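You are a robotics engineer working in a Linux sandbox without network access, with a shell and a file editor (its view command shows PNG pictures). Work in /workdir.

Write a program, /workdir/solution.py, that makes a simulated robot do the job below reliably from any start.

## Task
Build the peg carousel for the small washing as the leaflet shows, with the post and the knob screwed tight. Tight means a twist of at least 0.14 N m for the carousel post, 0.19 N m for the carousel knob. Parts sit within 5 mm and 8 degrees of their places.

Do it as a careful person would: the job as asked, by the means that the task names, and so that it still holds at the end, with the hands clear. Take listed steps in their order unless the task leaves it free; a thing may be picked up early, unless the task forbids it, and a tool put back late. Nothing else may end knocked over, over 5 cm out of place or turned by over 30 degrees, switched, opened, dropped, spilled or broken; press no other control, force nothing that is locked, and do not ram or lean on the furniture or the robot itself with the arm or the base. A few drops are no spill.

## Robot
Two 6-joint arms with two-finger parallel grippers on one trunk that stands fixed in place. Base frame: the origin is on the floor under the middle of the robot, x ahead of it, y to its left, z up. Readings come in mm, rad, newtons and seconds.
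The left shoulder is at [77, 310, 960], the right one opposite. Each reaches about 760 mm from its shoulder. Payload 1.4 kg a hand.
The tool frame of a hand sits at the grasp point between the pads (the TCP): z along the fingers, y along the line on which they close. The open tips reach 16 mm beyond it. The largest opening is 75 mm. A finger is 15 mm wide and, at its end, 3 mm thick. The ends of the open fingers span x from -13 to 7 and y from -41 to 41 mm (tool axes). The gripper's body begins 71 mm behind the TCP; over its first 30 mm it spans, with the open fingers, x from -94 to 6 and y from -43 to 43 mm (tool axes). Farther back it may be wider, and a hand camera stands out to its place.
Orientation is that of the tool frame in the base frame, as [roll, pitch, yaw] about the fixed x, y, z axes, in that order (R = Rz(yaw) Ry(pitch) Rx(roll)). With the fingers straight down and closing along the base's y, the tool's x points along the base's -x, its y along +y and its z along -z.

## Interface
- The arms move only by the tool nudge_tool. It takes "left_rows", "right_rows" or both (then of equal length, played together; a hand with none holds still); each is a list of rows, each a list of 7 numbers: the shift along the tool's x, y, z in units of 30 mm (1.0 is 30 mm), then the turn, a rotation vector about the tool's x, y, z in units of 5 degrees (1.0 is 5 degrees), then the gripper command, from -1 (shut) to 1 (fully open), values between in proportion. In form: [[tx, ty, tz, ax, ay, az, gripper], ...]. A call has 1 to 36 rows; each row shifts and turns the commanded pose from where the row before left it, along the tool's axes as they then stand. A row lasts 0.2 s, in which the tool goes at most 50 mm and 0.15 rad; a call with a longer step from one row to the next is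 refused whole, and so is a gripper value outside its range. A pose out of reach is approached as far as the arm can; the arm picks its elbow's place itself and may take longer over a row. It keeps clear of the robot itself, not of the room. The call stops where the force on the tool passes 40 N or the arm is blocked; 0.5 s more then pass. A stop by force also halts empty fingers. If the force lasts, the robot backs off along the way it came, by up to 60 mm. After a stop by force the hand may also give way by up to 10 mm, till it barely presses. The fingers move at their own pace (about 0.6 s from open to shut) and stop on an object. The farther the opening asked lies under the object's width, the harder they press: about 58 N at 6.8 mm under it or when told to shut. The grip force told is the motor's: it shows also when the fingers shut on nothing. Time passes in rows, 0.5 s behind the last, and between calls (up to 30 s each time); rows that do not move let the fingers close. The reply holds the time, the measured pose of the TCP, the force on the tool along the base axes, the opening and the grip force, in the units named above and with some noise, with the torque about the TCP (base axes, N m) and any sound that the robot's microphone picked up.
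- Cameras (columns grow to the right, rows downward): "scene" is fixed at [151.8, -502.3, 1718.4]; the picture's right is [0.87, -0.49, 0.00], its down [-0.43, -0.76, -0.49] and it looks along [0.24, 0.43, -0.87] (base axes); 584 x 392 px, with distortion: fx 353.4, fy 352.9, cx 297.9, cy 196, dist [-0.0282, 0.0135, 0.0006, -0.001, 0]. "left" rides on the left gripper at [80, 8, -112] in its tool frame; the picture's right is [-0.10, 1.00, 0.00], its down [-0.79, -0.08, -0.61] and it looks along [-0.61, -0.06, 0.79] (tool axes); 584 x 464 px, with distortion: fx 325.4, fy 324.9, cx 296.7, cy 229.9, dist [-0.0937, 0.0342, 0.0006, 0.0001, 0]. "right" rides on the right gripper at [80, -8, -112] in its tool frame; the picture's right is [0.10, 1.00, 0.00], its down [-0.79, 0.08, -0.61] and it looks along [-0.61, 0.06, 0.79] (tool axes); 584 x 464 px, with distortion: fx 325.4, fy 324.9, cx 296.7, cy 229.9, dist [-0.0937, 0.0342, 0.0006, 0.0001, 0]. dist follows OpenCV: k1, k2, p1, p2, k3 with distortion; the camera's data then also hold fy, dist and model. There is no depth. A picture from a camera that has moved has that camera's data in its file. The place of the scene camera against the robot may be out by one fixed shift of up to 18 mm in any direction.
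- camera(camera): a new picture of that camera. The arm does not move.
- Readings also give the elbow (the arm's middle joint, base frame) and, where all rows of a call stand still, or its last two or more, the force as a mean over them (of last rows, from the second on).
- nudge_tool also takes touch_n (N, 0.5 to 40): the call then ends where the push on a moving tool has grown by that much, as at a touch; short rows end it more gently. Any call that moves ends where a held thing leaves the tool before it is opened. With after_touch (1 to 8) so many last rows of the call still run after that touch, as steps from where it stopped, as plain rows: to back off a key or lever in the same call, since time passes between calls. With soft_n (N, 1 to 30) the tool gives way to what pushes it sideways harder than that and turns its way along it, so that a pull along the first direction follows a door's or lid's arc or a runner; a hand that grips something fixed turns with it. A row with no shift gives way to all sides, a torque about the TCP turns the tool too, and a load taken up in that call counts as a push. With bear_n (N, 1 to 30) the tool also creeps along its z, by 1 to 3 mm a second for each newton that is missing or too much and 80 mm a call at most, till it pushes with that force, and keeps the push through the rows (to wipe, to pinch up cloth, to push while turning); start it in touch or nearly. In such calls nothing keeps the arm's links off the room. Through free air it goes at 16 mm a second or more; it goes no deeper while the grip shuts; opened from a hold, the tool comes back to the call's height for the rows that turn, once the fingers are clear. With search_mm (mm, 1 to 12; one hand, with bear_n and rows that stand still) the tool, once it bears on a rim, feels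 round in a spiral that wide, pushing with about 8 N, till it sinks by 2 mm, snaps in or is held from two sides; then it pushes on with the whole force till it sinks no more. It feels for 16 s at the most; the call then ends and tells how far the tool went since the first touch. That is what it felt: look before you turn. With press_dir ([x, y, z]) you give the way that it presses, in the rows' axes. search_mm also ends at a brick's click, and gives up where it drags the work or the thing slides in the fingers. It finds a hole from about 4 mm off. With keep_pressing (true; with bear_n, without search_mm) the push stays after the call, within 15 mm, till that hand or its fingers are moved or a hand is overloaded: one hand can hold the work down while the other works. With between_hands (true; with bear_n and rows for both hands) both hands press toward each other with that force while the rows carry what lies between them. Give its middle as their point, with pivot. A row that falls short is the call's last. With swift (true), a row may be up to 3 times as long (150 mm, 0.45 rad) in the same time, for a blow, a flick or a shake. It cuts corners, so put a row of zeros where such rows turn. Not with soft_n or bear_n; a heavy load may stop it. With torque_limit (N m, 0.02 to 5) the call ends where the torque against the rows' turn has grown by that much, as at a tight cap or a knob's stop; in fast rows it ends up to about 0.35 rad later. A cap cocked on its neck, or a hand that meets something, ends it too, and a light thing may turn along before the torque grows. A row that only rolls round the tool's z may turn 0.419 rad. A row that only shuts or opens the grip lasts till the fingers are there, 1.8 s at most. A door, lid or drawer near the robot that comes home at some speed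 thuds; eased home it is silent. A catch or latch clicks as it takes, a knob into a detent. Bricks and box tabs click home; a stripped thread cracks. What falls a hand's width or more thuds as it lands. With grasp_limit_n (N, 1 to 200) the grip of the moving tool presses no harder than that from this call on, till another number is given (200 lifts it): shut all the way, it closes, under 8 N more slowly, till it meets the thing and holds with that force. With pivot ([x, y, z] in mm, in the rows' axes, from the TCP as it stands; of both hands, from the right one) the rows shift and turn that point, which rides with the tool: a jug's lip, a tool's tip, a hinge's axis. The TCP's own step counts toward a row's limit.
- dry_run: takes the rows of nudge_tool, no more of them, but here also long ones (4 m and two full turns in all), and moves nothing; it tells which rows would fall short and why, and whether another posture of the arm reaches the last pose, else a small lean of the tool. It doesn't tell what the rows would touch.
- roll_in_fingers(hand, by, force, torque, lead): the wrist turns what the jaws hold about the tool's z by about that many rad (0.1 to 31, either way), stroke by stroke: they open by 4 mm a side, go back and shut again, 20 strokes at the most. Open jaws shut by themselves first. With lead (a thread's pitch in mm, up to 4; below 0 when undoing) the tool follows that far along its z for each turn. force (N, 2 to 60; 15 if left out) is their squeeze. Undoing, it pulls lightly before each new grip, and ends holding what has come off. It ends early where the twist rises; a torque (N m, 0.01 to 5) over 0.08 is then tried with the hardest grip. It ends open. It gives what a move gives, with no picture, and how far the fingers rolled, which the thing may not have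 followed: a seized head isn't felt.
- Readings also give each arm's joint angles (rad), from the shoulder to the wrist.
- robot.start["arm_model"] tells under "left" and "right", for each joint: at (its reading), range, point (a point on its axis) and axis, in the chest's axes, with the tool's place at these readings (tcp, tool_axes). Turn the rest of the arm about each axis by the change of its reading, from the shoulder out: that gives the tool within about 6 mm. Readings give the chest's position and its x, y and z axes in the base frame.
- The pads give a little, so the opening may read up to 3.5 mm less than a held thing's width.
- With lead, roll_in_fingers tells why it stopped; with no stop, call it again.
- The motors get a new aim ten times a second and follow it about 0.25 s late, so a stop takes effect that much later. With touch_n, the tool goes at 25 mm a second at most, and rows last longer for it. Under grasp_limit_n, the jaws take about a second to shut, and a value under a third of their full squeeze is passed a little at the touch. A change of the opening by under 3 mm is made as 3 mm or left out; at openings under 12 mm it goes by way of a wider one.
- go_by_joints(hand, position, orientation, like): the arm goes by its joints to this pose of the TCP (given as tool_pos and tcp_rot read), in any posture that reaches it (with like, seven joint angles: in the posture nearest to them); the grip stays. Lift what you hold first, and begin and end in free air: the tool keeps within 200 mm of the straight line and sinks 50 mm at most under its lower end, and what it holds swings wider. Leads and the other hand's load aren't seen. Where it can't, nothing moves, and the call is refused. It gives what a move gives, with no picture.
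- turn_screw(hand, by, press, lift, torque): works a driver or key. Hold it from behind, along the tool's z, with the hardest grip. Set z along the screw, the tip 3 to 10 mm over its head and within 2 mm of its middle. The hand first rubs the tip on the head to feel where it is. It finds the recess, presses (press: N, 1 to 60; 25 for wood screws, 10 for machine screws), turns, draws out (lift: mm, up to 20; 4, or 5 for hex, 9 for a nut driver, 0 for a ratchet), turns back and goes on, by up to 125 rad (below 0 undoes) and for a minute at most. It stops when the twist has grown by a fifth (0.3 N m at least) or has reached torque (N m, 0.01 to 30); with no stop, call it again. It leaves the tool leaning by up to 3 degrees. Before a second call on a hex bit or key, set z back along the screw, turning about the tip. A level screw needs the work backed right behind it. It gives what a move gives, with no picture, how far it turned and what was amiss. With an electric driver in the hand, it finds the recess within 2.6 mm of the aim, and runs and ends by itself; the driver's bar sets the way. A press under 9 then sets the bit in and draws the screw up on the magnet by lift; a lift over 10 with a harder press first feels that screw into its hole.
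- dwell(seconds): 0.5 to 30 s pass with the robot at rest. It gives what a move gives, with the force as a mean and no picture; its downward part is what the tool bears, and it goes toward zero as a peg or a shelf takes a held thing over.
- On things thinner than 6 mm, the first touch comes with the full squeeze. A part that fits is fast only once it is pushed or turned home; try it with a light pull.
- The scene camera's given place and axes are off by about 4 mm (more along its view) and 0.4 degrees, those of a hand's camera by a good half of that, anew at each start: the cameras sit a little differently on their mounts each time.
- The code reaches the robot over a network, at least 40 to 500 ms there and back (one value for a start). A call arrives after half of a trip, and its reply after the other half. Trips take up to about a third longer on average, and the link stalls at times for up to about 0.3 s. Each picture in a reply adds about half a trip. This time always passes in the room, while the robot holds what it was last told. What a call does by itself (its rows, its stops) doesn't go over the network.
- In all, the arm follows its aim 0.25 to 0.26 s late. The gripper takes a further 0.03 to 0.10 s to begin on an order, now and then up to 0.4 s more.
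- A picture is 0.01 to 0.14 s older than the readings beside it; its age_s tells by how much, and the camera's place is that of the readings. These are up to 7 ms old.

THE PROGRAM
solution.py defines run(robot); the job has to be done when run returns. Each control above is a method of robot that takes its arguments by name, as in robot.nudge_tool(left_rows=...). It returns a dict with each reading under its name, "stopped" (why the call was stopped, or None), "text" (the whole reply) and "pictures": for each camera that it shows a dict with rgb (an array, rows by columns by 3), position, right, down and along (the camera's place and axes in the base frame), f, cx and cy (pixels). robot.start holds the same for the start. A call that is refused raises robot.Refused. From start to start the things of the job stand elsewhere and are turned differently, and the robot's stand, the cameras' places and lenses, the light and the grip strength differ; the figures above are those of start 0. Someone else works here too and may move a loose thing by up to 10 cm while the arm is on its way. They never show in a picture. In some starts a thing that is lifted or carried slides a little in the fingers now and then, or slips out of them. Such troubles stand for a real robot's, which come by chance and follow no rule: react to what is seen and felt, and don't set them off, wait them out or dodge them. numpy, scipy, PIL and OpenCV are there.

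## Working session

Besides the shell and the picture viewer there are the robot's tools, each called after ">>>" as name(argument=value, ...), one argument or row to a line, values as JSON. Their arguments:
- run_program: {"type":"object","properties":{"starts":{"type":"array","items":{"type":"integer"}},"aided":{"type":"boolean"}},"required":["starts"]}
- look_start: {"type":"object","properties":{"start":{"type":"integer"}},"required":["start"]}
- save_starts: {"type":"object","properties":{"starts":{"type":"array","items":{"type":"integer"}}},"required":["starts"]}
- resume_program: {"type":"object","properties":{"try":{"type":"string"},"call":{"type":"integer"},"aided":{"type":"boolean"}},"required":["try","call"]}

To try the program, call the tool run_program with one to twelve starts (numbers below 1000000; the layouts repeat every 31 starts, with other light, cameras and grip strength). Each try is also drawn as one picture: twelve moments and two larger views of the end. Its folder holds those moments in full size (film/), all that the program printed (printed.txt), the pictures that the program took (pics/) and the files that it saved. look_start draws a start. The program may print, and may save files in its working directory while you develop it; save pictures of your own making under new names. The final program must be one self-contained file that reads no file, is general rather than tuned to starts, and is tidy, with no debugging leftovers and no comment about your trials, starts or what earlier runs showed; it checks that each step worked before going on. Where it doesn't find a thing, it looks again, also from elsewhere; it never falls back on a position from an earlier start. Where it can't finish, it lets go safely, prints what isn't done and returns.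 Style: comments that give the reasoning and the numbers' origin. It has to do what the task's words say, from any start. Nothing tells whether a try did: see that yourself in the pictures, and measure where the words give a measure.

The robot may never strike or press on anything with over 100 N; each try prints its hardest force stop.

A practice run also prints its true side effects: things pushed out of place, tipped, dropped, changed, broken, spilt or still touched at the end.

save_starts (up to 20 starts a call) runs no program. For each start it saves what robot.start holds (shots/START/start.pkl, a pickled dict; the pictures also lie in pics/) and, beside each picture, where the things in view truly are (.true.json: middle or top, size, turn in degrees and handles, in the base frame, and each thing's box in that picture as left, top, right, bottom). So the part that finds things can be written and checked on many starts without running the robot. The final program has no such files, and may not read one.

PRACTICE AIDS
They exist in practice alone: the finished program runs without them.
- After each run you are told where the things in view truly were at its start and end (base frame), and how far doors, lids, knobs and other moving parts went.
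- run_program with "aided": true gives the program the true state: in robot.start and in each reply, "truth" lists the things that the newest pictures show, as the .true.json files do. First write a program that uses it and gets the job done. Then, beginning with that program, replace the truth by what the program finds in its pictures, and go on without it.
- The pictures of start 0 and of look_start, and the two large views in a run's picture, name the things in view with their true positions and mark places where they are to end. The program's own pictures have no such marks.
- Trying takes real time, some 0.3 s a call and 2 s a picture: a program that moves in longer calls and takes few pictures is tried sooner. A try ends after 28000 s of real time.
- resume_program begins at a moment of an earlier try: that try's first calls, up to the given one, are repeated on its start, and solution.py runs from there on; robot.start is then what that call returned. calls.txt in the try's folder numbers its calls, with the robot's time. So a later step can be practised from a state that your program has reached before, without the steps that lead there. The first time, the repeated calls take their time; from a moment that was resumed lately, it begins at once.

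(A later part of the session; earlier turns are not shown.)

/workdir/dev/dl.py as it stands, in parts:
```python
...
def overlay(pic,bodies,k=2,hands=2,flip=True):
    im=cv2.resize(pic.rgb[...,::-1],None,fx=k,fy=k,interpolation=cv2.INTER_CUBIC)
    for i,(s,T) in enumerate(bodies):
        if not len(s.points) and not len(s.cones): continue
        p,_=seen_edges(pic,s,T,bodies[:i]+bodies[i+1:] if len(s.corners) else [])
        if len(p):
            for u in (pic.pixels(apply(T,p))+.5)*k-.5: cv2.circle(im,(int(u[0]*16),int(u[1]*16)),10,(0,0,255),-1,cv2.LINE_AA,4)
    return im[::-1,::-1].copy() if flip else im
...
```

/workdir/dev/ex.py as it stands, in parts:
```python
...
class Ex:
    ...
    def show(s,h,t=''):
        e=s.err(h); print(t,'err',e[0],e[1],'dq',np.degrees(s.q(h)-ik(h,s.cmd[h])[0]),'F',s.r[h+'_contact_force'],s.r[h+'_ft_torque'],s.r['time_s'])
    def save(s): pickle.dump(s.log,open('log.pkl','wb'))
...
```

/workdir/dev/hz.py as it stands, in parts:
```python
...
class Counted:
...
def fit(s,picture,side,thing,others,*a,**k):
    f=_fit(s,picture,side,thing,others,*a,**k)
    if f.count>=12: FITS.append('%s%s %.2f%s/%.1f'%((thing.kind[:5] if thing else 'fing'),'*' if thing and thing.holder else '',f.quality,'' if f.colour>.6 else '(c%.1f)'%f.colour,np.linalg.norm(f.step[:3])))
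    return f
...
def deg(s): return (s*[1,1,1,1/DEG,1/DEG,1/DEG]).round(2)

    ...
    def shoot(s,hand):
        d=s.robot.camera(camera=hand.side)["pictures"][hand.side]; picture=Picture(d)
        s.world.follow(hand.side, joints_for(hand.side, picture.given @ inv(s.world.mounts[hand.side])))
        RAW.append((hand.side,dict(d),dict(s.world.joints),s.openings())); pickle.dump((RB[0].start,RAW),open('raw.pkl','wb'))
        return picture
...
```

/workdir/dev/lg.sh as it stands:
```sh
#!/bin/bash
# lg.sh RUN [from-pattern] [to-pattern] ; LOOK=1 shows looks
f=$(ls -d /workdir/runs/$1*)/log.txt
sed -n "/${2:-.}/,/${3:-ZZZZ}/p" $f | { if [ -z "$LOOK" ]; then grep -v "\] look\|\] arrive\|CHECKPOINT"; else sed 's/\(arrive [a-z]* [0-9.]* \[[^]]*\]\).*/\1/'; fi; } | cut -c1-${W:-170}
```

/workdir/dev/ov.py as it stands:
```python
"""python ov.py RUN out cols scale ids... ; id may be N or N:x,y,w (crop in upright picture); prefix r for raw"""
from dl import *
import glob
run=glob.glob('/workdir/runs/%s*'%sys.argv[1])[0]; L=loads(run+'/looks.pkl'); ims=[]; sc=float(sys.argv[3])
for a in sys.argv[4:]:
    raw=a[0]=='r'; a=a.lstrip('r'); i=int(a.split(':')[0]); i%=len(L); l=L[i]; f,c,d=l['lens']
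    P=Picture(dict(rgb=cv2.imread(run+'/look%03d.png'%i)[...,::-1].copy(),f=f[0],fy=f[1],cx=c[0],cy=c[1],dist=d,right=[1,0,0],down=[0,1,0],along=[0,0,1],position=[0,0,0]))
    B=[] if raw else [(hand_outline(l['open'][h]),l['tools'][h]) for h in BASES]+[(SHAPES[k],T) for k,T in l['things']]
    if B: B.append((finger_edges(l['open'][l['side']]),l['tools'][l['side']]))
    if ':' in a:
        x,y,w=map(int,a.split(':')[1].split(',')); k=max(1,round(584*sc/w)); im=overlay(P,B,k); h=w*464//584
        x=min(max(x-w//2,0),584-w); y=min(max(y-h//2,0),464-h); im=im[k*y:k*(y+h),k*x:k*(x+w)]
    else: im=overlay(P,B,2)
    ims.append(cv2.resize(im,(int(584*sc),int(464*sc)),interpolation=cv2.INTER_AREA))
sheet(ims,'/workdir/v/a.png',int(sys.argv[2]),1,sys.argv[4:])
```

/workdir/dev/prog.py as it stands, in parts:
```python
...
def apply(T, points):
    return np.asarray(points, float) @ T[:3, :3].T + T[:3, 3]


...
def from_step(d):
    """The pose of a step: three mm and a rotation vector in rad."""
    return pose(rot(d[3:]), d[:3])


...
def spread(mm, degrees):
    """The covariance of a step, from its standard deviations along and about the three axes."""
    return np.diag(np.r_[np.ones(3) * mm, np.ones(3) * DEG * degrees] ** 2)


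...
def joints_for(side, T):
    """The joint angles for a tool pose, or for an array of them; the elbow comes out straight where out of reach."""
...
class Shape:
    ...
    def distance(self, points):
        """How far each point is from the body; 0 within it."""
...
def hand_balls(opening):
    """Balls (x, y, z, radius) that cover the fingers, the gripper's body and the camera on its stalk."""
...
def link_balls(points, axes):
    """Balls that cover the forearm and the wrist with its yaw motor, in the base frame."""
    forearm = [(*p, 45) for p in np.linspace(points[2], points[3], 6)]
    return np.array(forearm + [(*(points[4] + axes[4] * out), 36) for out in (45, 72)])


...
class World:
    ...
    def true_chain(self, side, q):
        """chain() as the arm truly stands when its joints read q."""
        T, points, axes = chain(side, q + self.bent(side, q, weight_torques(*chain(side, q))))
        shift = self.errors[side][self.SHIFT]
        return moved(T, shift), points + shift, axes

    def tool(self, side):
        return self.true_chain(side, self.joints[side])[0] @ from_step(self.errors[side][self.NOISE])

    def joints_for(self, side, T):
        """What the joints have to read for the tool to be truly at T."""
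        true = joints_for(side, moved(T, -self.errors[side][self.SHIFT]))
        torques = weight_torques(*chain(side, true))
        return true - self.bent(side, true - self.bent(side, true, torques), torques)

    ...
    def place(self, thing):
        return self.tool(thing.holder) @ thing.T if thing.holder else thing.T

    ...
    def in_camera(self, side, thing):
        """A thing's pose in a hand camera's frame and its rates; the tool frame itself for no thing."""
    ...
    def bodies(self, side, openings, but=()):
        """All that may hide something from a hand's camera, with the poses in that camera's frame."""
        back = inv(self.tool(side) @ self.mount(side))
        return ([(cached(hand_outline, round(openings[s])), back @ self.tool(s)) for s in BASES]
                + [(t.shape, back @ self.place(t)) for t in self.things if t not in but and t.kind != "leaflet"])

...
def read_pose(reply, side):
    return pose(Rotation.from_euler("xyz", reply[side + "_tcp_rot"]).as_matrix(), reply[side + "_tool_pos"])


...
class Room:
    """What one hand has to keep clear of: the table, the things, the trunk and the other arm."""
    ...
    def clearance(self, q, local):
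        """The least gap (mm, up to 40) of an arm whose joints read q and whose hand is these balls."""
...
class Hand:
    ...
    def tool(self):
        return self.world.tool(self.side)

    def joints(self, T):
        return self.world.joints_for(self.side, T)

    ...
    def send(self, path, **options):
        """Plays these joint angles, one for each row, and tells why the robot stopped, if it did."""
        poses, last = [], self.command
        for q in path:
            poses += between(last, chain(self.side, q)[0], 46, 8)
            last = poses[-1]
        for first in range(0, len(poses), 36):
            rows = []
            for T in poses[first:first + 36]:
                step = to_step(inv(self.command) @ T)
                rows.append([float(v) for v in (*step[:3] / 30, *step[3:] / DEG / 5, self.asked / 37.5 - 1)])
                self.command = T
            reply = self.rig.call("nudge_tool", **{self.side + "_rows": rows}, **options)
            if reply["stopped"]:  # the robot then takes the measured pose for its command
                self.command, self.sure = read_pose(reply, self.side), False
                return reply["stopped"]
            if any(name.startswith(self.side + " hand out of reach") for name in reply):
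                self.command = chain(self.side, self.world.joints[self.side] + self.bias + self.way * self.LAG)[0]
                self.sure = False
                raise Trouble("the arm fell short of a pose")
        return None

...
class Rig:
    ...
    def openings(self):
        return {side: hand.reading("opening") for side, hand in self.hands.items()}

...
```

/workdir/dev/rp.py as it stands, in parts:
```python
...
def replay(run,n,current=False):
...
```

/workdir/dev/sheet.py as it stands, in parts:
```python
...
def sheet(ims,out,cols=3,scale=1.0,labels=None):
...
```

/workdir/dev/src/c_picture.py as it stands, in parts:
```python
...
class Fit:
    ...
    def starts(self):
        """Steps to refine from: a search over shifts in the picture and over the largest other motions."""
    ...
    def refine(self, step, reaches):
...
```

View /workdir/v/a.png

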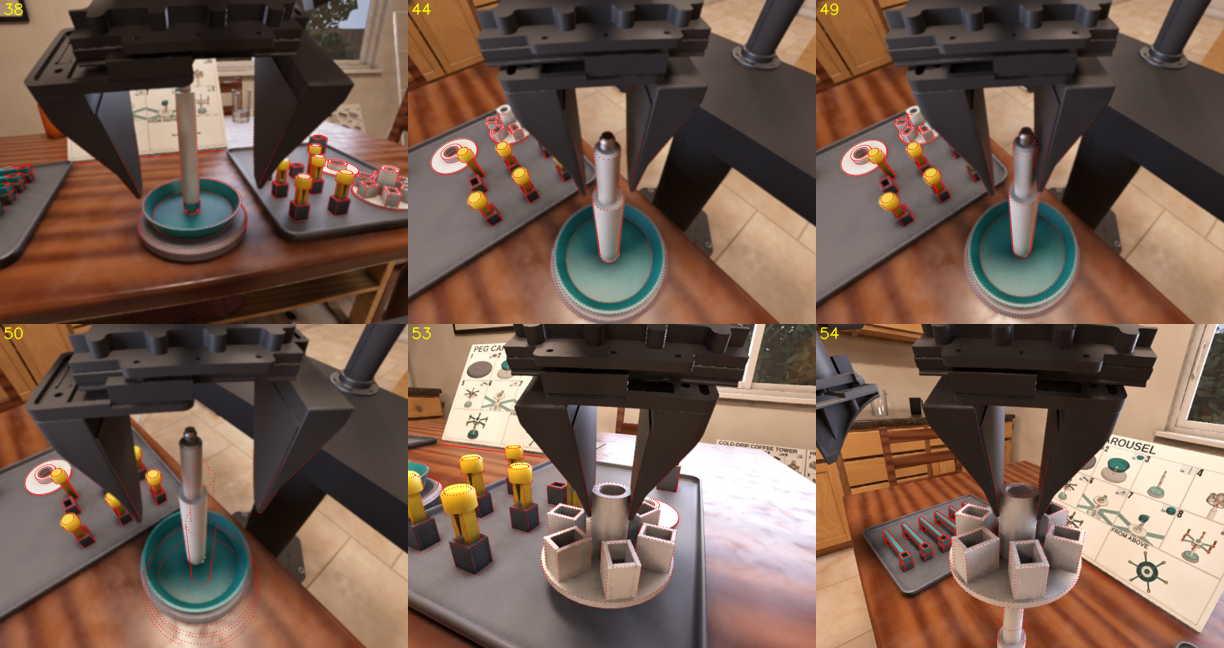

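```bash
cd /workdir/dev; ./lg.sh 029_start9 "SURVEY" | grep -v "\] find\|\] tray\|^ " | cut -c1-130 | awk '!/stroke [0-9]|height/ || ++n%8<2' | head -50; LOOK=1 W=150 ./lg.sh 029_start9 "===== dish" "===== screw" | grep look | sed 's/fing [0-9./]* //' | cut -c1-110
```

```text
[19 63s] SURVEY hub:10 disc:11 dish:10 peg:11 peg:11 peg:11 peg:11 peg:11 peg:11 peg tray foot:10 post leaflet arm:11 arm:11 arm:1
[19 63s] foot [461.36 296.01] [326.93 185.62] 291.29 325.21 94
[19 63s] plan 7.04 left foot grasp 0 spin 0
[27 90s] TEXT ['stopped in row 18 (left hand): the held thing left the tool; the commanded pose is now the measured one'] | stoppe
[32 94s] ===== dish
[32 94s] plan 13.43 left dish grasp 0 spin 0
[42 106s] in hand [ 3.3   1.94 -1.99  0.61  1.01  1.72]
[51 120s] aligned [-0.31  0.41  6.67]
[53 122s] lowered to -1.5 [0.17 0.22 0.12] [-0.9, 0.1, 1.6]
[56 124s] after True [ 0.32  0.3   0.17 -0.07 -0.01  0.  ]
[56 124s] ===== post
[56 124s] plan 46.63 right post grasp 40 spin 0
[66 140s] in hand [ 0.37  1.9  -0.6   1.03 -1.21 -0.28]
[70 150s] view [ 0.14 -0.85 -0.5 ] [ -3.01 -12.1   15.61]
[72 158s] view [ 0.7  -0.07 -0.71] [ -4.87 -12.07  13.91]
[80 169s] aligned [ 0.41 -0.41  8.48]
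[82 170s] lowered to -1.5 [ 0.43 -0.23  2.21] [-0.2, 1.3, -0.2]
[85 180s] view [ 0.14 -0.85 -0.5 ] [ 5.75  0.18 17.61]
[89 185s] aligned [ 0.27 -0.59  8.23]
[91 187s] lowered to -1.5 [ 0.47 -0.57  4.25] [1.4, 2.6, 5.7]
[94 198s] view [ 0.7  -0.07 -0.71] [ 1.15 -0.37 13.14]
[100 206s] aligned [0.34 0.17 6.97]
[102 207s] lowered to -1.5 [ 0.2   0.56 -0.19] [1.8, 2.0, 4.7]
[102 207s] start thread 36
[106 214s] after True [ 0.04  0.09  0.05 -0.14 -0.38  0.  ]
[106 214s] ===== screw post
[106 214s] strokes left 0 69.47 -110.53
[115 245s] stroke 179.63 False [0.18, 0.21, 0.04] 13.0
[126 284s] TEXT ['stopped in row 34 (left hand): the torque grew by the amount asked; the commanded pose is now the measured one']
[127 286s] proof -1.68 [0.01, 0.26, 0.12] [1.1, -1.9, 0.7]
[128 287s] proof -1.22 [-0.1, 0.48, 0.18] [4.8, -2.4, 3.7]
[129 289s] proof -1.56 [-0.16, 0.45, 0.15] [5.6, -1.6, 3.5]
[131 294s] proof -1.5 [-0.07, 0.34, 0.24] [3.0, -0.3, 1.2]
[132 295s] proof -1.96 [-0.11, 0.45, 0.27] [3.0, -1.4, 2.8]
[133 296s] proof -2.07 [-0.1, 0.52, 0.29] [4.8, -1.6, 3.9]
[141 319s] proof -1.22 [-0.07, -0.14, 0.2] [2.5, 2.1, -1.6]
[142 321s] proof -1.1 [0.04, -0.13, 0.22] [0.5, 2.6, -4.0]
[143 322s] proof -0.92 [0.15, 0.02, 0.23] [4.9, 0.1, -0.6]
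[145 323s] height [366.58 153.34 783.07]
[149 342s] TEXT ['stopped in row 7 (left hand): the torque grew by the amount asked; the commanded pose is now the measured one'] 
[150 343s] proof -2.98 [-0.23, 0.2, 0.14] [4.8, -1.1, 3.4]
[151 345s] proof -3.49 [-0.25, 0.26, 0.3] [3.7, -1.7, 3.7]
[152 346s] proof -3.5 [-0.09, 0.32, 0.25] [4.3, -2.1, 4.4]
[153 348s] stroke 901.18 False [-0.02, 0.4, 0.2] 12.7
[161 371s] proof -0.76 [-0.12, 0.31, 0.23] [4.4, -2.0, 1.0]
[162 372s] proof -1.16 [-0.12, 0.28, 0.24] [2.5, -1.4, 0.6]
[163 374s] proof -0.87 [-0.12, 0.44, 0.24] [3.8, -2.4, 4.8]
[170 396s] proof -0.59 [-0.11, 0.28, 0.19] [3.9, -1.8, 2.0]
[171 398s] proof -0.75 [-0.09, 0.35, 0.18] [3.5, -1.5, 1.2]
[172 399s] proof -0.87 [0.02, 0.39, 0.26] [3.9, -2.6, -0.3]
[35 98s] look 14 left dish 0.89/3.0 foot 0.90/1.1 disc 0.81/0.4 peg t 0.79/0.1 peg 0.78/0.1 post 0.73/0.9
[38 102s] look 15 left dish 0.90/2.8 disc 0.94/0.7 peg t 0.79/0.1 peg 0.81/0.1 post 0.78/0.1
[42 106s] look 16 left dish* 0.87/3.3 disc 0.87/2.8 peg t 0.81/0.8 peg 0.80/0.1 post 0.75/0.1 peg 0.89/0.1
[44 111s] look 17 left dish* 0.89/0.3 foot 0.89(c0.6)/0.3 disc 0.90/0.2 peg t 0.85/0.2 peg 0.91/0.1 peg 0.78/0
[48 116s] look 18 left dish* 0.89/0.2 foot 0.78(c0.1)/0.3 peg t 0.81/0.5 peg 0.93/0.1 peg 0.84/0.1
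[51 120s] look 19 left dish* 0.89/0.1 foot 0.74(c0.0)/0.3 peg t 0.81/0.1 peg 0.93/0.1 peg 0.89/0.0
[53 122s] look 20 left dish* 0.88/0.1 foot 0.72(c0.0)/0.4 peg t 0.84/0.1 peg 0.90/0.0 peg 0.86/0.0
[56 124s] look 21 left dish 0.88/0.6 foot 0.74(c0.0)/0.5 disc 0.93/0.5 peg t 0.83/0.3 peg 0.89/0.1 peg 0.86/0.
[59 132s] look 22 right post 0.79/4.5
[62 136s] look 23 right post 0.79/1.7
[66 140s] look 24 right post* 0.87/4.2
[68 145s] look 25 right dish 0.84/7.8 post* 0.81/4.4
[70 150s] look 26 left dish 0.79/0.6 foot 0.85(c0.3)/0.4 post* 0.80/1.8 peg 0.83/0.2 peg 0.79/0.1
[72 158s] look 27 left hub 0.84/3.4 dish 0.86/2.8 foot 0.91(c0.1)/0.2 disc 0.75/0.3 post* 0.82/2.1 peg 0.81/0.
[76 164s] look 28 left hub 0.86/0.8 dish 0.84/0.4 foot 0.88(c0.2)/0.1 disc 0.73/0.1 post* 0.81/5.0 peg 0.82/0.
[78 166s] look 29 left hub 0.87/0.3 dish 0.85/0.3 foot 0.88(c0.1)/0.1 disc 0.77/0.1 post* 0.82/1.8 peg 0.82/0.
[80 169s] look 30 left hub 0.87/0.1 dish 0.86/0.2 foot 0.88(c0.1)/0.1 disc 0.76/0.1 post* 0.82/0.8 peg 0.86/0.
[82 170s] look 31 left hub 0.86/0.2 dish 0.85/0.2 foot 0.88(c0.2)/0.0 disc 0.73/0.1 post* 0.80/1.2 peg 0.86/0.
[85 180s] look 32 left dish 0.84/1.0 foot 0.82(c0.3)/0.3 post* 0.78/1.7 peg 0.82/0.3 peg 0.82/0.1
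[89 185s] look 33 left dish 0.81/0.3 foot 0.85(c0.3)/0.1 post* 0.86/2.5 peg 0.83/0.2 peg 0.83/0.1 peg 0.83/0.0
[91 187s] look 34 left dish 0.82/0.2 foot 0.83(c0.3)/0.1 post* 0.84/2.0 peg 0.82/0.2 peg 0.80/0.0 peg 0.82/0.0
[94 198s] look 35 left hub 0.85/2.8 dish 0.85/0.9 foot 0.91(c0.1)/0.0 disc 0.75/0.1 post* 0.83/3.8 peg 0.83/0.
[98 203s] look 36 left hub 0.87/0.3 dish 0.86/0.2 foot 0.91(c0.1)/0.0 disc 0.78/0.1 post* 0.85/1.6 peg 0.85/0.
[100 206s] look 37 left hub 0.87/0.2 dish 0.85/0.1 foot 0.89(c0.1)/0.0 disc 0.77/0.1 post* 0.83/0.9 peg 0.85/0
[102 207s] look 38 left hub 0.85/0.2 dish 0.86/0.2 foot 0.86(c0.2)/0.0 disc 0.74/0.0 post* 0.84/0.9 peg 0.83/0
[106 214s] look 39 right post 0.83/3.0
```

```bash
cd /workdir/dev; LOOK=1 W=150 ./lg.sh 029_start9 "===== screw" | grep "look\|height\|stroke" | sed 's/fing [0-9./]* //; s/ peg.*//; s/ hub.*//' | cut -c1-100 | head -24; python3 ov.py 029_start9 4 0.55 34:290,270,110 38:290,290,110 40 41 42 43 44 46
```

```text
[106 214s] strokes left 0 69.47 -110.53
[109 226s] look 40 left dish 0.30/4.0 dish 0.66/15.5 dish 0.66/15.5
[115 245s] stroke 179.63 False [0.18, 0.21, 0.04] 13.0
[117 246s] look 41 left dish 0.63/8.8 foot 0.24/0.0 disc 0.67/2.8 post 0.26/1.4
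[117 246s] height [348.96 172.49 784.57]
[121 265s] stroke 359.11 False [0.21, 0.1, 0.08] 12.7
[123 266s] look 42 left dish 0.79/10.1 foot 0.28/0.0 disc 0.61/4.3
[123 266s] height [352.32 163.76 784.07]
[133 296s] stroke 541.0 False [-0.1, 0.52, 0.29] 13.0
[136 298s] look 43 left dish 0.37/10.9 dish 0.86/14.1 dish 0.86/14.1 foot 0.30/0.1 disc 0.60/3.3 pos
[136 298s] height [352.13 149.33 783.57]
[143 322s] stroke 724.94 False [0.15, 0.02, 0.23] 12.7
[145 323s] look 44 left dish 0.36/9.8 dish 0.83/13.0 dish 0.83/13.0 foot 0.28/0.1 disc 0.66/5.7
[145 323s] height [366.58 153.34 783.07]
[153 348s] stroke 901.18 False [-0.02, 0.4, 0.2] 12.7
[156 350s] look 45 left dish 0.88/4.0 foot 0.24/0.1
[156 350s] height [368.67 153.82 782.58]
[163 374s] stroke 1085.11 False [-0.12, 0.44, 0.24] 13.0
[165 375s] look 46 left dish 0.87/3.6 foot 0.26/0.1 disc 0.69/2.0
[165 375s] height [369.82 155.12 782.08]
[172 399s] stroke 1269.94 False [0.02, 0.39, 0.26] 12.7
[174 400s] look 47 left dish 0.88/3.1 foot 0.24/0.1 disc 0.72/1.6
[174 400s] height [370.27 156.2  781.57]
[181 424s] stroke 1453.84 False [0.02, 0.56, 0.29] 13.0
```

View /workdir/v/a.png

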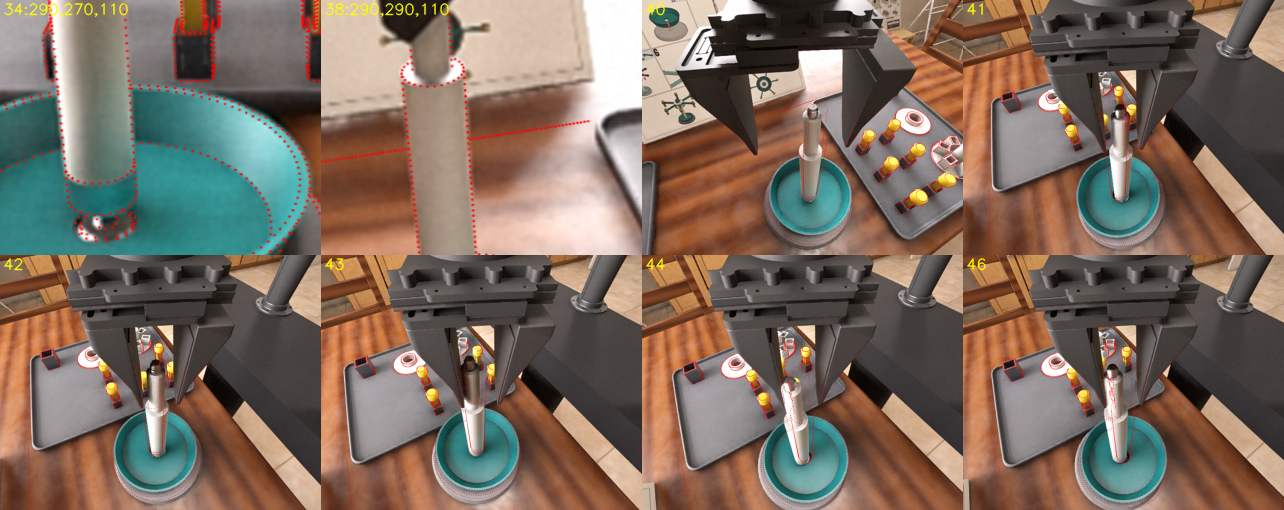

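```bash
cd /workdir/dev; cat > q.py <<'E'
from rp import replay
M=replay('029_start9',108)
from hz import *
W=M.world; h=M.hands['left']; P=M.rig.shoot(h); op=M.rig.openings()
ims=[overlay(P,W.bodies('left',op),2)]
d=W.one('dish'); print(d.T[:3,3]); T,r=W.in_camera('left',d); print(np.sqrt(np.diag(r@W.cov@r.T))/[1,1,1,DEG,DEG,DEG])
for s in (7,15,30):
    f=W.fit(P,'left',d,W.bodies('left',op,[d]),spread([s,s,0],0)); print(s,f.quality,deg(f.step),[round(f.refine(a,b)[0],2) for a,b in f.starts()])
f=W.fit(P,'left',d,W.bodies('left',op,[d]),spread(15,3)); print(f.quality,deg(f.step))
ims.append(cv2.resize(P.rgb[::-1,::-1,::-1],None,fx=2,fy=2))
sheet([i[200:,250:950] for i in ims],'/workdir/v/a.png',2,0.9)
E
time python3 q.py
```

```text
[341.6  194.98 775.06]
[1.69 1.55 0.78 0.23 0.24 0.37]
7 0.6557613911492307 [  2.87 -15.17   1.06   0.03  -0.09  -0.01] [0.65, 0.65, 0.68, 0.68]
15 0.6592147453967859 [  2.86 -15.17   1.06   0.1   -0.07  -0.01] [0.65, 0.66, 0.69, 0.69]
30 0.6600661877383206 [  2.88 -15.18   1.04   0.12  -0.06  -0.01] [0.66, 0.66, 0.69, 0.69]
0.9024001999370165 [  1.99 -14.72   3.23   2.58   2.54  -0.  ]
real	0m39.495s
user	0m45.281s
sys	0m0.540s
```

View /workdir/v/a.png

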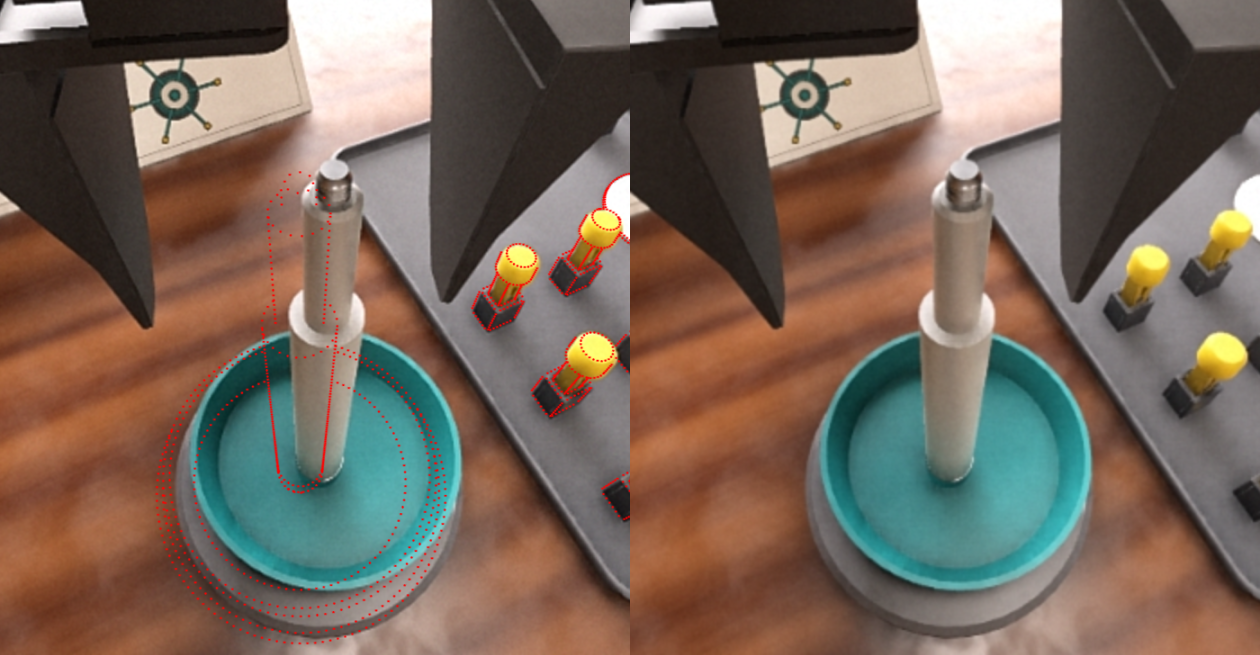

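```bash
cd /workdir/dev; cat > q.py <<'E'
from rp import replay
M=replay('029_start9',102)
from hz import *
W=M.world; T=M.tape
cmd={s:M.hands[s].command for s in BASES}
for i in range(103,109):
    name,k,r=T[i]
    if name!='nudge_tool': print(i,name); continue
    s='left' if 'left_rows' in k else 'right'; h=M.hands[s]; out=[]
    for row in k[s+'_rows']:
        cmd[s]=cmd[s]@from_step(np.r_[np.array(row[:3])*30,np.array(row[3:6])*5*DEG]); q=joints_for(s,cmd[s])
        room=Room(h,[t for t in W.things if t.kind not in('dish','foot','post')],other=False)
        out.append('%.0f'%room.clearance(q,hand_balls(round((row[6]+1)*37.5))))
    print(i,s,r['time_s'],' '.join(out),(q/DEG).round(),r[s+'_contact_force'],r['text'][-80:].split('\n')[-1])
print((W.joints['left']/DEG).round(),M.hands['left'].tool()[:3,3],W.one('dish').T[:3,3])
E
python3 q.py; ls /workdir/runs/029_start9/film; python3 ov.py 029_start9 3 0.7 37 38 39
```

```text
103 right 211.8 40 40 40 40 40 40 40 40 40 40 [ 67.  56.  28.  68. -31. -50.] [-2.6, -5.1, -1.4] chest axes: [[1.0, 0.0, 0.0], [0.0, 1.0, 0.0], [0.0, 0.0, 1.0]]
104 right 212.8 40 [ 67.  56.  28.  68. -31. -50.] [-2.0, -4.1, -0.4] chest axes: [[1.0, 0.0, 0.0], [0.0, 1.0, 0.0], [0.0, 0.0, 1.0]]
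105 right 214.1 40 40 40 [ 69.  56.  21.  75. -33. -52.] [1.8, 3.9, 1.2] chest axes: [[1.0, 0.0, 0.0], [0.0, 1.0, 0.0], [0.0, 0.0, 1.0]]
106 camera
107 right 221.5 40 40 40 40 40 40 40 40 40 40 40 40 40 40 40 28 -4 -30 -36 -25 -9 -4 -1 4 10 14 18 21 [168. -30. 113. 108.  11. 141.] [2.8, -1.1, 1.8] chest axes: [[1.0, 0.0, 0.0], [0.0, 1.0, 0.0], [0.0, 0.0, 1.0]]
108 left 225.6 40 40 40 40 40 40 40 40 40 40 25 15 15 20 24 27 28 [-22.  17.  88.  75.  -1.  -0.] [-3.3, 1.3, -0.9] chest axes: [[1.0, 0.0, 0.0], [0.0, 1.0, 0.0], [0.0, 0.0, 1.0]]
[-56. -35. 115.  79.  21.  44.] [ 174.79  203.12 1038.63] [341.63 194.96 775.07]
00_0s.png
01_36s.png
02_80s.png
03_104s.png
04_136s.png
05_180s.png
06_226s.png
07_306s.png
08_391s.png
09_497s.png
10_624s.png
11_751s.png
```

View /workdir/v/a.png

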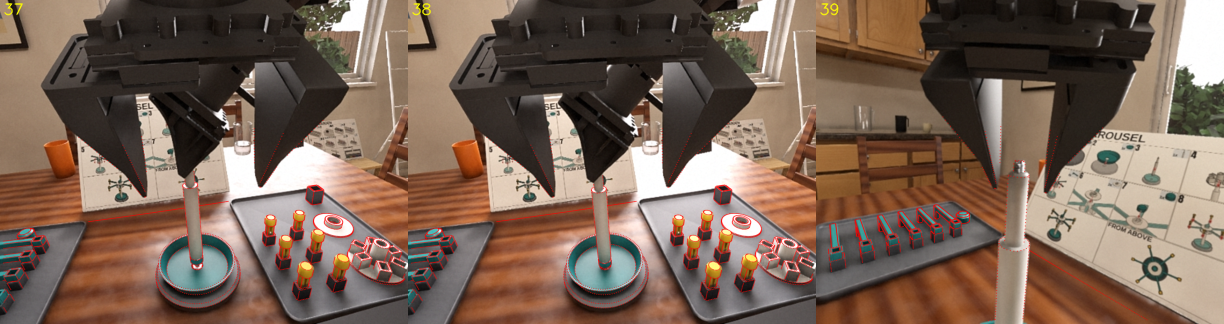

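```bash
cd /workdir/dev; cat > q.py <<'E'
from rp import replay
M=replay('029_start9',102)
from hz import *
W=M.world; T=M.tape
cmd={s:M.hands[s].command for s in BASES}
for i in range(104,109):
    name,k,r=T[i]
    if name!='nudge_tool': print(i,name); continue
    s='left' if 'left_rows' in k else 'right'; h=M.hands[s]; out=[]
    for row in k[s+'_rows']:
        cmd[s]=cmd[s]@from_step(np.r_[np.array(row[:3])*30,np.array(row[3:6])*5*DEG]); q=joints_for(s,cmd[s])
        TT,pts,ax=W.true_chain(s,q); b=hand_balls(round((row[6]+1)*37.5)); b=np.r_[np.c_[apply(TT,b[:,:3]),b[:,3]],link_balls(pts,ax)]
        out.append('/'.join('%.0f'%(W.one(n).shape.distance(apply(inv(W.place(W.one(n))),b[:,:3]))-b[:,3]).min() for n in ('post','dish')))
    print(i,s,r['time_s'],' '.join(out),(q/DEG).round(),(joints_for(s,read_pose(r,s))/DEG).round(),r[s+'_contact_force'])
E
python3 q.py; python3 -c "
import cv2,numpy as np
a=[cv2.imread('/workdir/runs/029_start9/film/'+n) for n in ('05_180s.png','06_226s.png')]; print(a[0].shape); cv2.imwrite('/workdir/v/a.png',np.hstack(a))"
```

```text
104 right 212.8 2/159 [ 63.  38.  63.  36. -12. -15.] [ 63.  38.  62.  36. -12. -15.] [-2.0, -4.1, -0.4]
105 right 214.1 3/171 4/180 7/188 [ 64.  31.  66.  38. -13. -16.] [ 63.  33.  65.  38. -12. -15.] [1.8, 3.9, 1.2]
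106 camera
107 right 221.5 25/185 15/186 4/187 4/189 21/191 45/191 73/193 105/199 137/212 172/232 208/258 246/287 284/319 321/350 356/381 388/409 416/435 440/456 460/475 476/490 489/501 500/511 507/518 514/523 518/527 522/530 524/532 527/534 [-29. -12. 105.  70.   4.   9.] [-28. -12. 105.  70.   3.   8.] [2.8, -1.1, 1.8]
108 left 225.6 150/245 147/244 143/243 137/241 128/237 117/232 102/225 84/217 64/207 44/197 25/187 15/178 15/170 20/164 24/160 27/158 28/155 [-22.  17.  88.  75.  -1.  -0.] [-22.  16.  88.  75.  -0.   1.] [-3.3, 1.3, -0.9]
(400, 640, 3)
```

View /workdir/v/a.png

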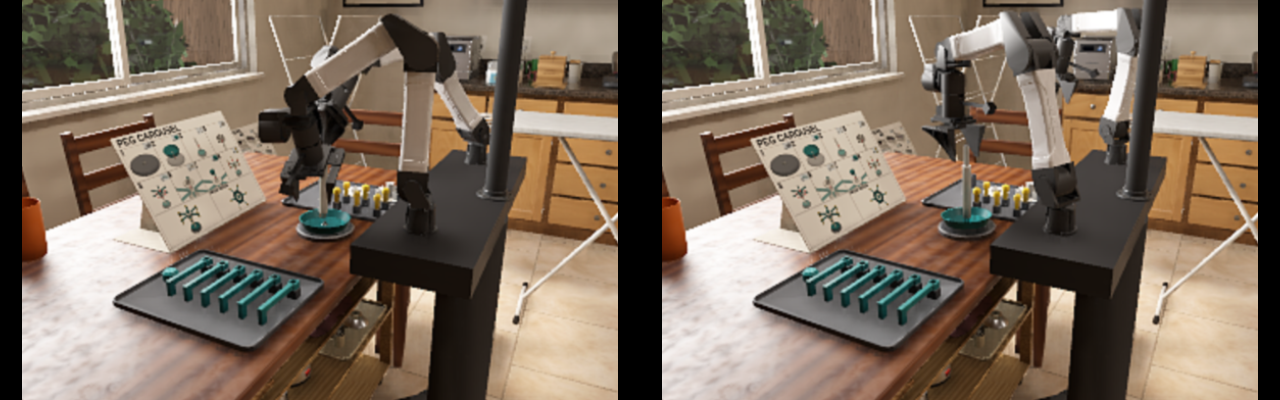

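```bash
cd /workdir/dev; ./lg.sh 029_start1 "===== post" | grep -v "\] find\|\] tray\|^ \|height" | cut -c1-135 | awk '!/stroke [0-9]/ || ++n%5==0' | head -90
```

```text
[66 178s] ===== post
[66 178s] plan 36.91 right post grasp 30 spin 0
[75 197s] in hand [ 5.09  0.26  0.34  0.19 -2.02 -0.01]
[79 210s] view [-0.1  -0.93 -0.34] [-4.88 -0.34 21.35]
[82 224s] view [ 0.86 -0.1  -0.5 ] [-5.75 -0.68 20.42]
[88 234s] aligned [ 0.47 -0.27  8.32]
[90 237s] lowered to -1.5 [-1.56 -0.29  1.59] [2.0, 0.8, 4.4]
[94 253s] view [-0.1  -0.93 -0.34] [ 7.11 -2.44 18.62]
[100 263s] aligned [0.35 0.15 8.47]
[102 266s] lowered to -1.5 [-2.28  1.35  2.71] [0.9, 1.5, 5.7]
[106 282s] view [ 0.86 -0.09 -0.5 ] [ 3.68 -1.55 13.26]
[108 285s] aligned [-0.42 -0.14  7.32]
[110 288s] lowered to -1.5 [ 0.11  0.46 -0.22] [1.7, 2.2, 0.1]
[110 288s] start thread 28
[114 294s] after True [-0.01 -0.   -0.01 -0.19 -0.42  0.  ]
[114 294s] ===== screw post
[114 294s] strokes left 0 53.78 -126.22
[147 425s] stroke 897.71 False [0.24, 0.52, 0.01] 12.9
[165 499s] TEXT ['stopped in row 6 (left hand): the torque grew by the amount asked; the commanded pose is now the measured one'] | sto
[166 501s] proof -2.5 [0.27, 0.86, 0.18] [3.3, -5.1, 14.6]
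[167 502s] proof -3.54 [0.11, 0.79, 0.31] [3.2, -3.7, 13.6]
[171 507s] ===== hub
[174 520s] missing [] []
[174 520s] plan 41.28 right hub grasp 30 spin 0
[183 537s] in hand [ 0.24 -0.43  1.8  -0.28 -0.05 -0.33]
[197 567s] aligned [ 0.17  0.71 53.61]
[199 570s] lowered to 47 [-0.57  0.82 46.95] [1.7, 2.3, 0.9]
[201 574s] lowered to -1.5 [0.13 0.55 0.74] [0.8, 1.3, 3.1]
[204 578s] after True [ 0.18  0.46  0.47  0.11 -0.11  0.44]
[204 578s] ===== arm
[204 578s] plan 30.73 left arm grasp 7.0 spin 0
[214 602s] in hand [-2.09 -1.02  0.53 -2.21  0.51  0.26]
[236 647s] aligned [-0.29 -1.49 25.11]
[238 650s] lowered to 17 [-0.04 -1.59 18.55] [1.3, -1.5, 0.9]
[240 653s] lowered to -1.5 [-0.29 -1.6   0.78] [0.8, -1.4, 1.2]
[243 657s] after False [-0.05 -0.   -2.54  0.    3.   -0.  ]
[243 657s] ===== arm
[245 664s] missing [] []
[245 664s] plan 85.49 left arm grasp 10 spin 0
[254 678s] in hand [6.2  3.12 0.13 4.03 0.65 1.12]
[254 678s] TROUBLE the arm sits so in the fingers that it can't be brought in
[264 696s] plan 85.9 left arm grasp 10 spin 0
[273 709s] in hand [ 0.27  2.63 -0.31 -0.57  0.17 -1.26]
[277 725s] view [ 0.62  0.76 -0.17] [ 3.37  1.2  36.26]
[279 732s] view [-0.29  0.77 -0.57] [ 6.   -3.04 34.86]
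[279 732s] TROUBLE there is no clear way for the hand
[289 756s] plan 87.56 left arm grasp 10 spin 0
[299 777s] in hand [-0.73  4.13 -0.38 -0.47  0.12 -3.19]
[303 793s] view [ 0.62  0.76 -0.17] [ 1.1  -0.63 36.58]
[305 799s] view [-0.08  0.82 -0.57] [ 1.46 -0.8  35.71]
[321 828s] aligned [ 0.16 -0.24 24.96]
[323 831s] lowered to 17 [-0.72 -0.17 20.1 ] [-1.3, 0.5, 2.3]
[326 839s] view [ 0.9   0.09 -0.42] [ 2.61 -4.21 33.27]
[340 863s] aligned [ 0.13  0.17 24.83]
[340 863s] TROUBLE the arm or its place can't be made out
[347 884s] view [ 0.62  0.76 -0.17] [ 0.63 -0.42 40.76]
[349 891s] view [ 0.89 -0.15 -0.42] [ 0.48  0.73 40.51]
[350 893s] TEXT ['left hand out of reach, approached as far as the arm can: row 1 (row 1: the arm would meet the other arm; short by 10
[350 893s] TROUBLE the arm fell short of a pose
[353 897s] TEXT ['left hand out of reach, approached as far as the arm can: row 2 (row 2: the arm would meet the other arm; short by 15
[359 915s] view [ 0.63  0.76 -0.17] [ 0.62 -0.78 36.72]
[361 922s] view [-0.29  0.77 -0.57] [ 0.81  0.11 36.26]
[371 940s] aligned [ 0.12 -0.03 24.69]
[373 942s] lowered to 17 [-0.01  0.61 17.31] [0.6, 0.7, 1.3]
[375 945s] lowered to -1.5 [0.63 0.58 0.7 ] [-0.5, -0.2, 1.4]
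[378 949s] after True [-0.03 -1.19 -3.21 -0.01  3.19 -1.09]
[378 949s] ===== arm
[378 949s] plan 31.66 left arm grasp 7.0 spin 0
[388 977s] in hand [-1.8  -0.91 -0.24 -2.21 -0.22  0.19]
[401 1006s] aligned [-0.22 -0.12 25.28]
[403 1009s] lowered to 17 [-0.91 -0.28 17.35] [0.7, -2.0, 0.4]
[405 1012s] lowered to -1.5 [-0.97 -0.73 -0.6 ] [1.0, -0.7, 0.9]
[408 1016s] after True [-0.14  0.18 -1.86  0.52  2.25 -0.66]
[408 1016s] ===== arm
[408 1016s] plan 61.16 left arm grasp 7.0 spin 0
[417 1034s] in hand [-1.03 -0.22  0.3  -1.3   0.33 -0.31]
[439 1080s] aligned [-0.8   1.29 23.78]
[441 1083s] lowered to 17 [-1.58  0.03 18.34] [2.7, -1.2, 2.4]
[443 1086s] lowered to -1.5 [4.22 1.17 7.95] [-1.0, 0.2, 14.6]
[462 1120s] aligned [ 0.93 -0.06 24.74]
[464 1122s] lowered to 17 [ 0.77  0.68 17.71] [2.1, -0.3, 1.1]
[466 1125s] lowered to -1.5 [ 1.85 -0.07  5.88] [-1.1, 0.4, 14.6]
[487 1164s] aligned [-5.6   4.28 24.03]
[489 1169s] lowered to 17 [-2.44  4.23 19.63] [-2.1, 0.6, -0.9]
[491 1172s] lowered to -1.5 [ 1.44 -0.28  5.27] [2.0, 3.4, 16.3]
[510 1206s] aligned [ 0.21  0.65 24.56]
[512 1208s] lowered to 17 [ 0.6   1.24 18.71] [1.7, -0.2, -0.2]
[514 1211s] lowered to -1.5 [2.29 0.7  4.97] [-0.6, 3.0, 7.7]
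[523 1228s] aligned [ 0.18  0.18 25.02]
[525 1230s] lowered to 17 [ 0.44  0.24 17.82] [1.2, -1.1, 0.6]
```

```bash
cd /workdir/dev; f=/workdir/runs/029_start1/log.txt; sed -n '/^\[214 602s/,/^\[243 657s. after/p;/^\[417 1034s/,/^\[466 1125s. low/p' $f | sed 's/fing [0-9./]* //; s/ peg.*//; s/ dish[^ ]* [^ ]*//; s/  */ /g' | cut -c1-210; ./lg.sh 029_start1 "525 1230s" | grep -v "\] find\|\] tray\|^ \|height" | cut -c1-135 | head -20
```

```text
[214 602s] look 64 left arm* 0.68/2.3 arm 0.79/3.5 arm 0.22/3.8 arm 0.24/1.0 arm 0.12/0.0 knob 0.11/0.1 arm 0.26/0.5
[214 602s] in hand [-2.09 -1.02 0.53 -2.21 0.51 0.26]
[216 611s] look 65 left hub 0.76/0.6 foot 0.73/0.1 arm* 0.71/0.3 post 0.81/0.1
[219 618s] arrive left 1.60 [-34. 7. 93. 72. -7. -24.] [ 1. -1. 1. -1. 1. 1.] 0.03 0.25 -0.46 0.06 -0.20 0.14 | -0.17 0.30 -0.02 -0.23 0.32 0.05 | -0.02 -0.33 0.47 -0.12 -0.02 0.01
[220 618s] look 66 left hub 0.75/0.2 foot 0.73/0.1 arm* 0.73/0.2 post 0.79/0.1
[223 625s] arrive left 0.22 [-34. 7. 93. 72. -7. -24.] [ 1. -1. 1. -1. 1. 1.] 0.03 0.07 -0.05 0.05 -0.15 -0.12 | 0.23 0.10 -0.16 0.07 -0.04 -0.08 | 0.14 -0.09 0.02 -0.03 -0.21 0.01
[224 625s] look 67 left hub 0.75/0.3 foot 0.75/0.1 arm* 0.73/0.1 post 0.81(c0.0)/0.1
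[227 633s] arrive left 1.52 [-34. 7. 93. 72. -6. -24.] [ 1. -1. 1. -1. 1. 1.] -0.11 -0.37 0.50 -0.18 0.28 -0.04 | 0.01 -0.33 0.41 -0.17 -0.05 -0.04 | -0.40 -0.11 -0.04 0.08 0.28 0.37
[228 633s] look 68 left hub 0.77/0.2 foot 0.74/0.1 arm* 0.74/0.1 post 0.84(c0.0)/0.1
[231 640s] arrive left 0.19 [-34. 7. 93. 72. -6. -24.] [ 1. -1. 1. -1. 1. 1.] -0.11 -0.30 0.33 -0.03 0.15 0.11 | 0.12 -0.19 0.24 -0.18 0.06 0.00 | 0.15 0.23 -0.24 0.22 -0.28 -0.34
[232 640s] look 69 left hub 0.78/0.2 foot 0.76/0.1 arm* 0.74/0.1 post 0.82/0.1
[235 647s] arrive left 0.69 [-34. 7. 93. 72. -6. -24.] [ 1. -1. 1. -1. 1. 1.] 0.12 0.38 -0.55 0.39 -0.16 -0.11 | -0.01 -0.01 -0.05 0.05 0.21 0.09 | 0.04 0.21 -0.20 0.06 -0.09 -0.02
[236 647s] look 70 left hub 0.78/0.2 foot 0.77/0.1 arm* 0.74/0.0 post 0.81/0.1
[236 647s] aligned [-0.29 -1.49 25.11]
[238 650s] look 71 left hub 0.65/0.3 foot 0.75/0.1 arm* 0.74/0.0 post 0.80/0.0
[238 650s] lowered to 17 [-0.04 -1.59 18.55] [1.3, -1.5, 0.9]
[240 653s] look 72 left foot 0.75/0.1 hub 0.73/0.3 arm* 0.74/0.0
[240 653s] lowered to -1.5 [-0.29 -1.6 0.78] [0.8, -1.4, 1.2]
[243 657s] look 73 left hub 0.61/0.3 foot 0.66/0.0 disc 0.68/0.5 arm 0.52/4.2 arm 0.56/5.3 post 0.62(c0.0)/0.1
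[243 657s] after False [-0.05 -0. -2.54 0. 3. -0. ]
[417 1034s] look 132 left arm 0.88/1.2 arm t 0.50/0.2 arm* 0.78/0.7 arm 0.90/0.1
[417 1034s] in hand [-1.03 -0.22 0.3 -1.3 0.33 -0.31]
[419 1044s] look 133 left disc 0.80/1.3 foot 0.82/0.1 hub 0.66/0.1
[422 1051s] arrive left 1.57 [-39. 17. 83. 75. -11. 98.] [ 1. -1. 1. -1. 1. 1.] -0.00 0.11 -0.41 -0.05 -0.06 0.13 | -0.26 0.08 -0.28 0.39 0.16 0.09 | 0.04 0.27 -0.33 0.04 0.12 -0.05
[423 1051s] look 134 left disc 0.81/1.6 foot 0.83/0.1 hub 0.66/0.2
[426 1058s] arrive left 0.46 [-39. 17. 83. 75. -11. 98.] [ 1. -1. 1. -1. 1. 1.] 0.09 0.19 0.05 -0.02 -0.04 0.05 | 0.06 0.33 -0.85 0.52 -0.03 -0.28 | -0.03 0.07 0.04 0.00 0.08 -0.21
[427 1058s] look 135 left disc 0.81/0.3 foot 0.86/0.1 hub 0.61/0.2
[430 1065s] arrive left 0.79 [-39. 17. 83. 75. -11. 98.] [ 1. -1. 1. -1. 1. 1.] 0.09 0.28 -0.42 0.08 -0.18 -0.07 | 0.06 -0.16 0.09 0.05 0.10 -0.13 | 0.19 0.15 -0.31 0.40 -0.23 -0.17
[431 1065s] look 136 left disc 0.79/0.7 foot 0.86/0.1 hub 0.60/0.1
[434 1073s] arrive left 1.09 [-39. 17. 83. 75. -11. 98.] [ 1. -1. 1. -1. 1. 1.] 0.01 -0.54 0.92 -0.70 -0.10 -0.01 | 0.15 -0.14 0.32 -0.12 -0.15 -0.00 | -0.08 0.23 -0.19 -0.06 0.04 -0.05
[435 1073s] look 137 left disc 0.82/0.2 foot 0.86/0.1 hub 0.68/0.1
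[438 1080s] arrive left 1.14 [-39. 17. 83. 75. -11. 98.] [ 1. -1. 1. -1. 1. 1.] -0.04 0.05 -0.06 0.20 -0.02 0.15 | -0.00 -0.17 0.22 -0.01 -0.13 -0.01 | -0.31 0.10 -0.39 0.34 0.22 0.15
[439 1080s] look 138 left disc 0.82/0.2 foot 0.82/0.1 hub 0.68/0.0
[439 1080s] aligned [-0.8 1.29 23.78]
[441 1083s] look 139 left disc 0.83/1.4 foot 0.84/0.1 hub 0.63/0.1
[441 1083s] lowered to 17 [-1.58 0.03 18.34] [2.7, -1.2, 2.4]
[443 1086s] look 140 left disc 0.89/2.5 foot 0.88/0.1 hub 0.66/0.0
[443 1086s] lowered to -1.5 [4.22 1.17 7.95] [-1.0, 0.2, 14.6]
[447 1095s] arrive left 1.08 [-39. 18. 83. 75. -11. 98.] [-1. -1. 1. -1. 1. 1.] 0.13 -0.18 0.27 -0.20 -0.01 0.02 | -0.01 0.08 -0.35 0.14 0.22 -0.03 | 0.07 -0.26 0.31 -0.45 0.03 0.12
[448 1095s] look 141 left disc 0.83/0.7 foot 0.89/0.1 hub 0.60/0.2
[449 1098s] arrive left 0.30 [-39. 17. 83. 75. -11. 99.] [-1. -1. 1. -1. 1. 1.] -0.01 0.10 0.01 -0.02 0.06 0.06
[450 1098s] look 142 left foot 0.85/0.2 disc 0.82/0.3 hub 0.63/0.1
[453 1105s] arrive left 1.26 [-39. 17. 83. 74. -11. 99.] [-1. -1. 1. -1. 1. 1.] -0.06 0.21 -0.18 0.01 0.10 0.03 | 0.09 0.26 -0.08 -0.09 -0.11 -0.34 | 0.16 -0.13 0.24 -0.10 -0.03 -0.17
[454 1105s] look 143 left disc 0.83/0.3 foot 0.85/0.0 hub 0.67/0.0
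[457 1112s] arrive left 0.76 [-39. 17. 84. 74. -11. 99.] [-1. -1. 1. -1. 1. 1.] -0.08 -0.31 0.20 0.06 0.04 -0.04 | 0.08 -0.02 0.14 -0.17 -0.08 -0.07 | 0.07 -0.23 0.45 -0.28 -0.08 -0.06
[458 1112s] look 144 left foot 0.87/0.2 disc 0.81/0.1 hub 0.56/0.0
[461 1120s] arrive left 1.62 [-39. 17. 84. 74. -11. 99.] [-1. -1. 1. -1. 1. 1.] -0.17 -0.03 0.02 0.03 0.03 0.09 | -0.04 0.11 -0.19 -0.12 0.06 0.07 | 0.19 0.31 -0.39 0.13 -0.10 -0.14
[462 1120s] look 145 left disc 0.81/0.2 foot 0.86/0.1 hub 0.60/0.1
[462 1120s] aligned [ 0.93 -0.06 24.74]
[464 1122s] look 146 left foot 0.87/0.1 disc 0.83/1.2 hub 0.50/0.2 hub 0.57/0.7
[464 1122s] lowered to 17 [ 0.77 0.68 17.71] [2.1, -0.3, 1.1]
[466 1125s] look 147 left foot 0.87/0.3 disc 0.83/1.4 hub 0.56/0.1
[466 1125s] lowered to -1.5 [ 1.85 -0.07 5.88] [-1.1, 0.4, 14.6]
[525 1230s] lowered to 17 [ 0.44  0.24 17.82] [1.2, -1.1, 0.6]
[527 1233s] lowered to -1.5 [ 2.77 -1.53  5.67] [2.8, 3.4, 16.0]
[528 1236s] TROUBLE the arm doesn't go in
[551 1274s] aligned [ 0.47  0.9  24.74]
[553 1277s] lowered to 17 [-0.17  1.2  18.98] [0.4, -0.3, -0.3]
[555 1279s] lowered to -1.5 [ 1.4  -0.33  6.04] [2.1, 3.2, 15.6]
[573 1311s] aligned [ 0.16  0.79 24.97]
[575 1314s] lowered to 17 [-0.52  0.73 17.83] [1.6, -2.1, 0.8]
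[577 1317s] lowered to -1.5 [ 1.15 -0.91  5.8 ] [2.2, 2.2, 13.0]
[597 1353s] aligned [-0.34  1.09 24.26]
[599 1356s] lowered to 17 [-0.26  1.19 16.74] [1.9, -0.7, 1.7]
[601 1359s] lowered to -1.5 [ 1.19 -0.35  5.71] [1.0, 1.1, 10.6]
[620 1394s] aligned [ 0.16  1.5  24.98]
[622 1396s] lowered to 17 [ 0.16  2.07 16.74] [1.8, -1.3, 1.1]
[624 1399s] lowered to -1.5 [1.76 1.49 5.78] [1.3, 2.1, 13.2]
[643 1433s] aligned [ 1.62  3.63 24.9 ]
[645 1436s] lowered to 17 [ 0.64  3.05 18.  ] [3.3, -1.3, 0.5]
[647 1438s] lowered to -1.5 [1.94 0.69 5.71] [1.7, 1.7, 13.6]
[648 1442s] TROUBLE the arm doesn't go in
[658 1464s] plan 64.09 left arm grasp 7.0 spin 0
```

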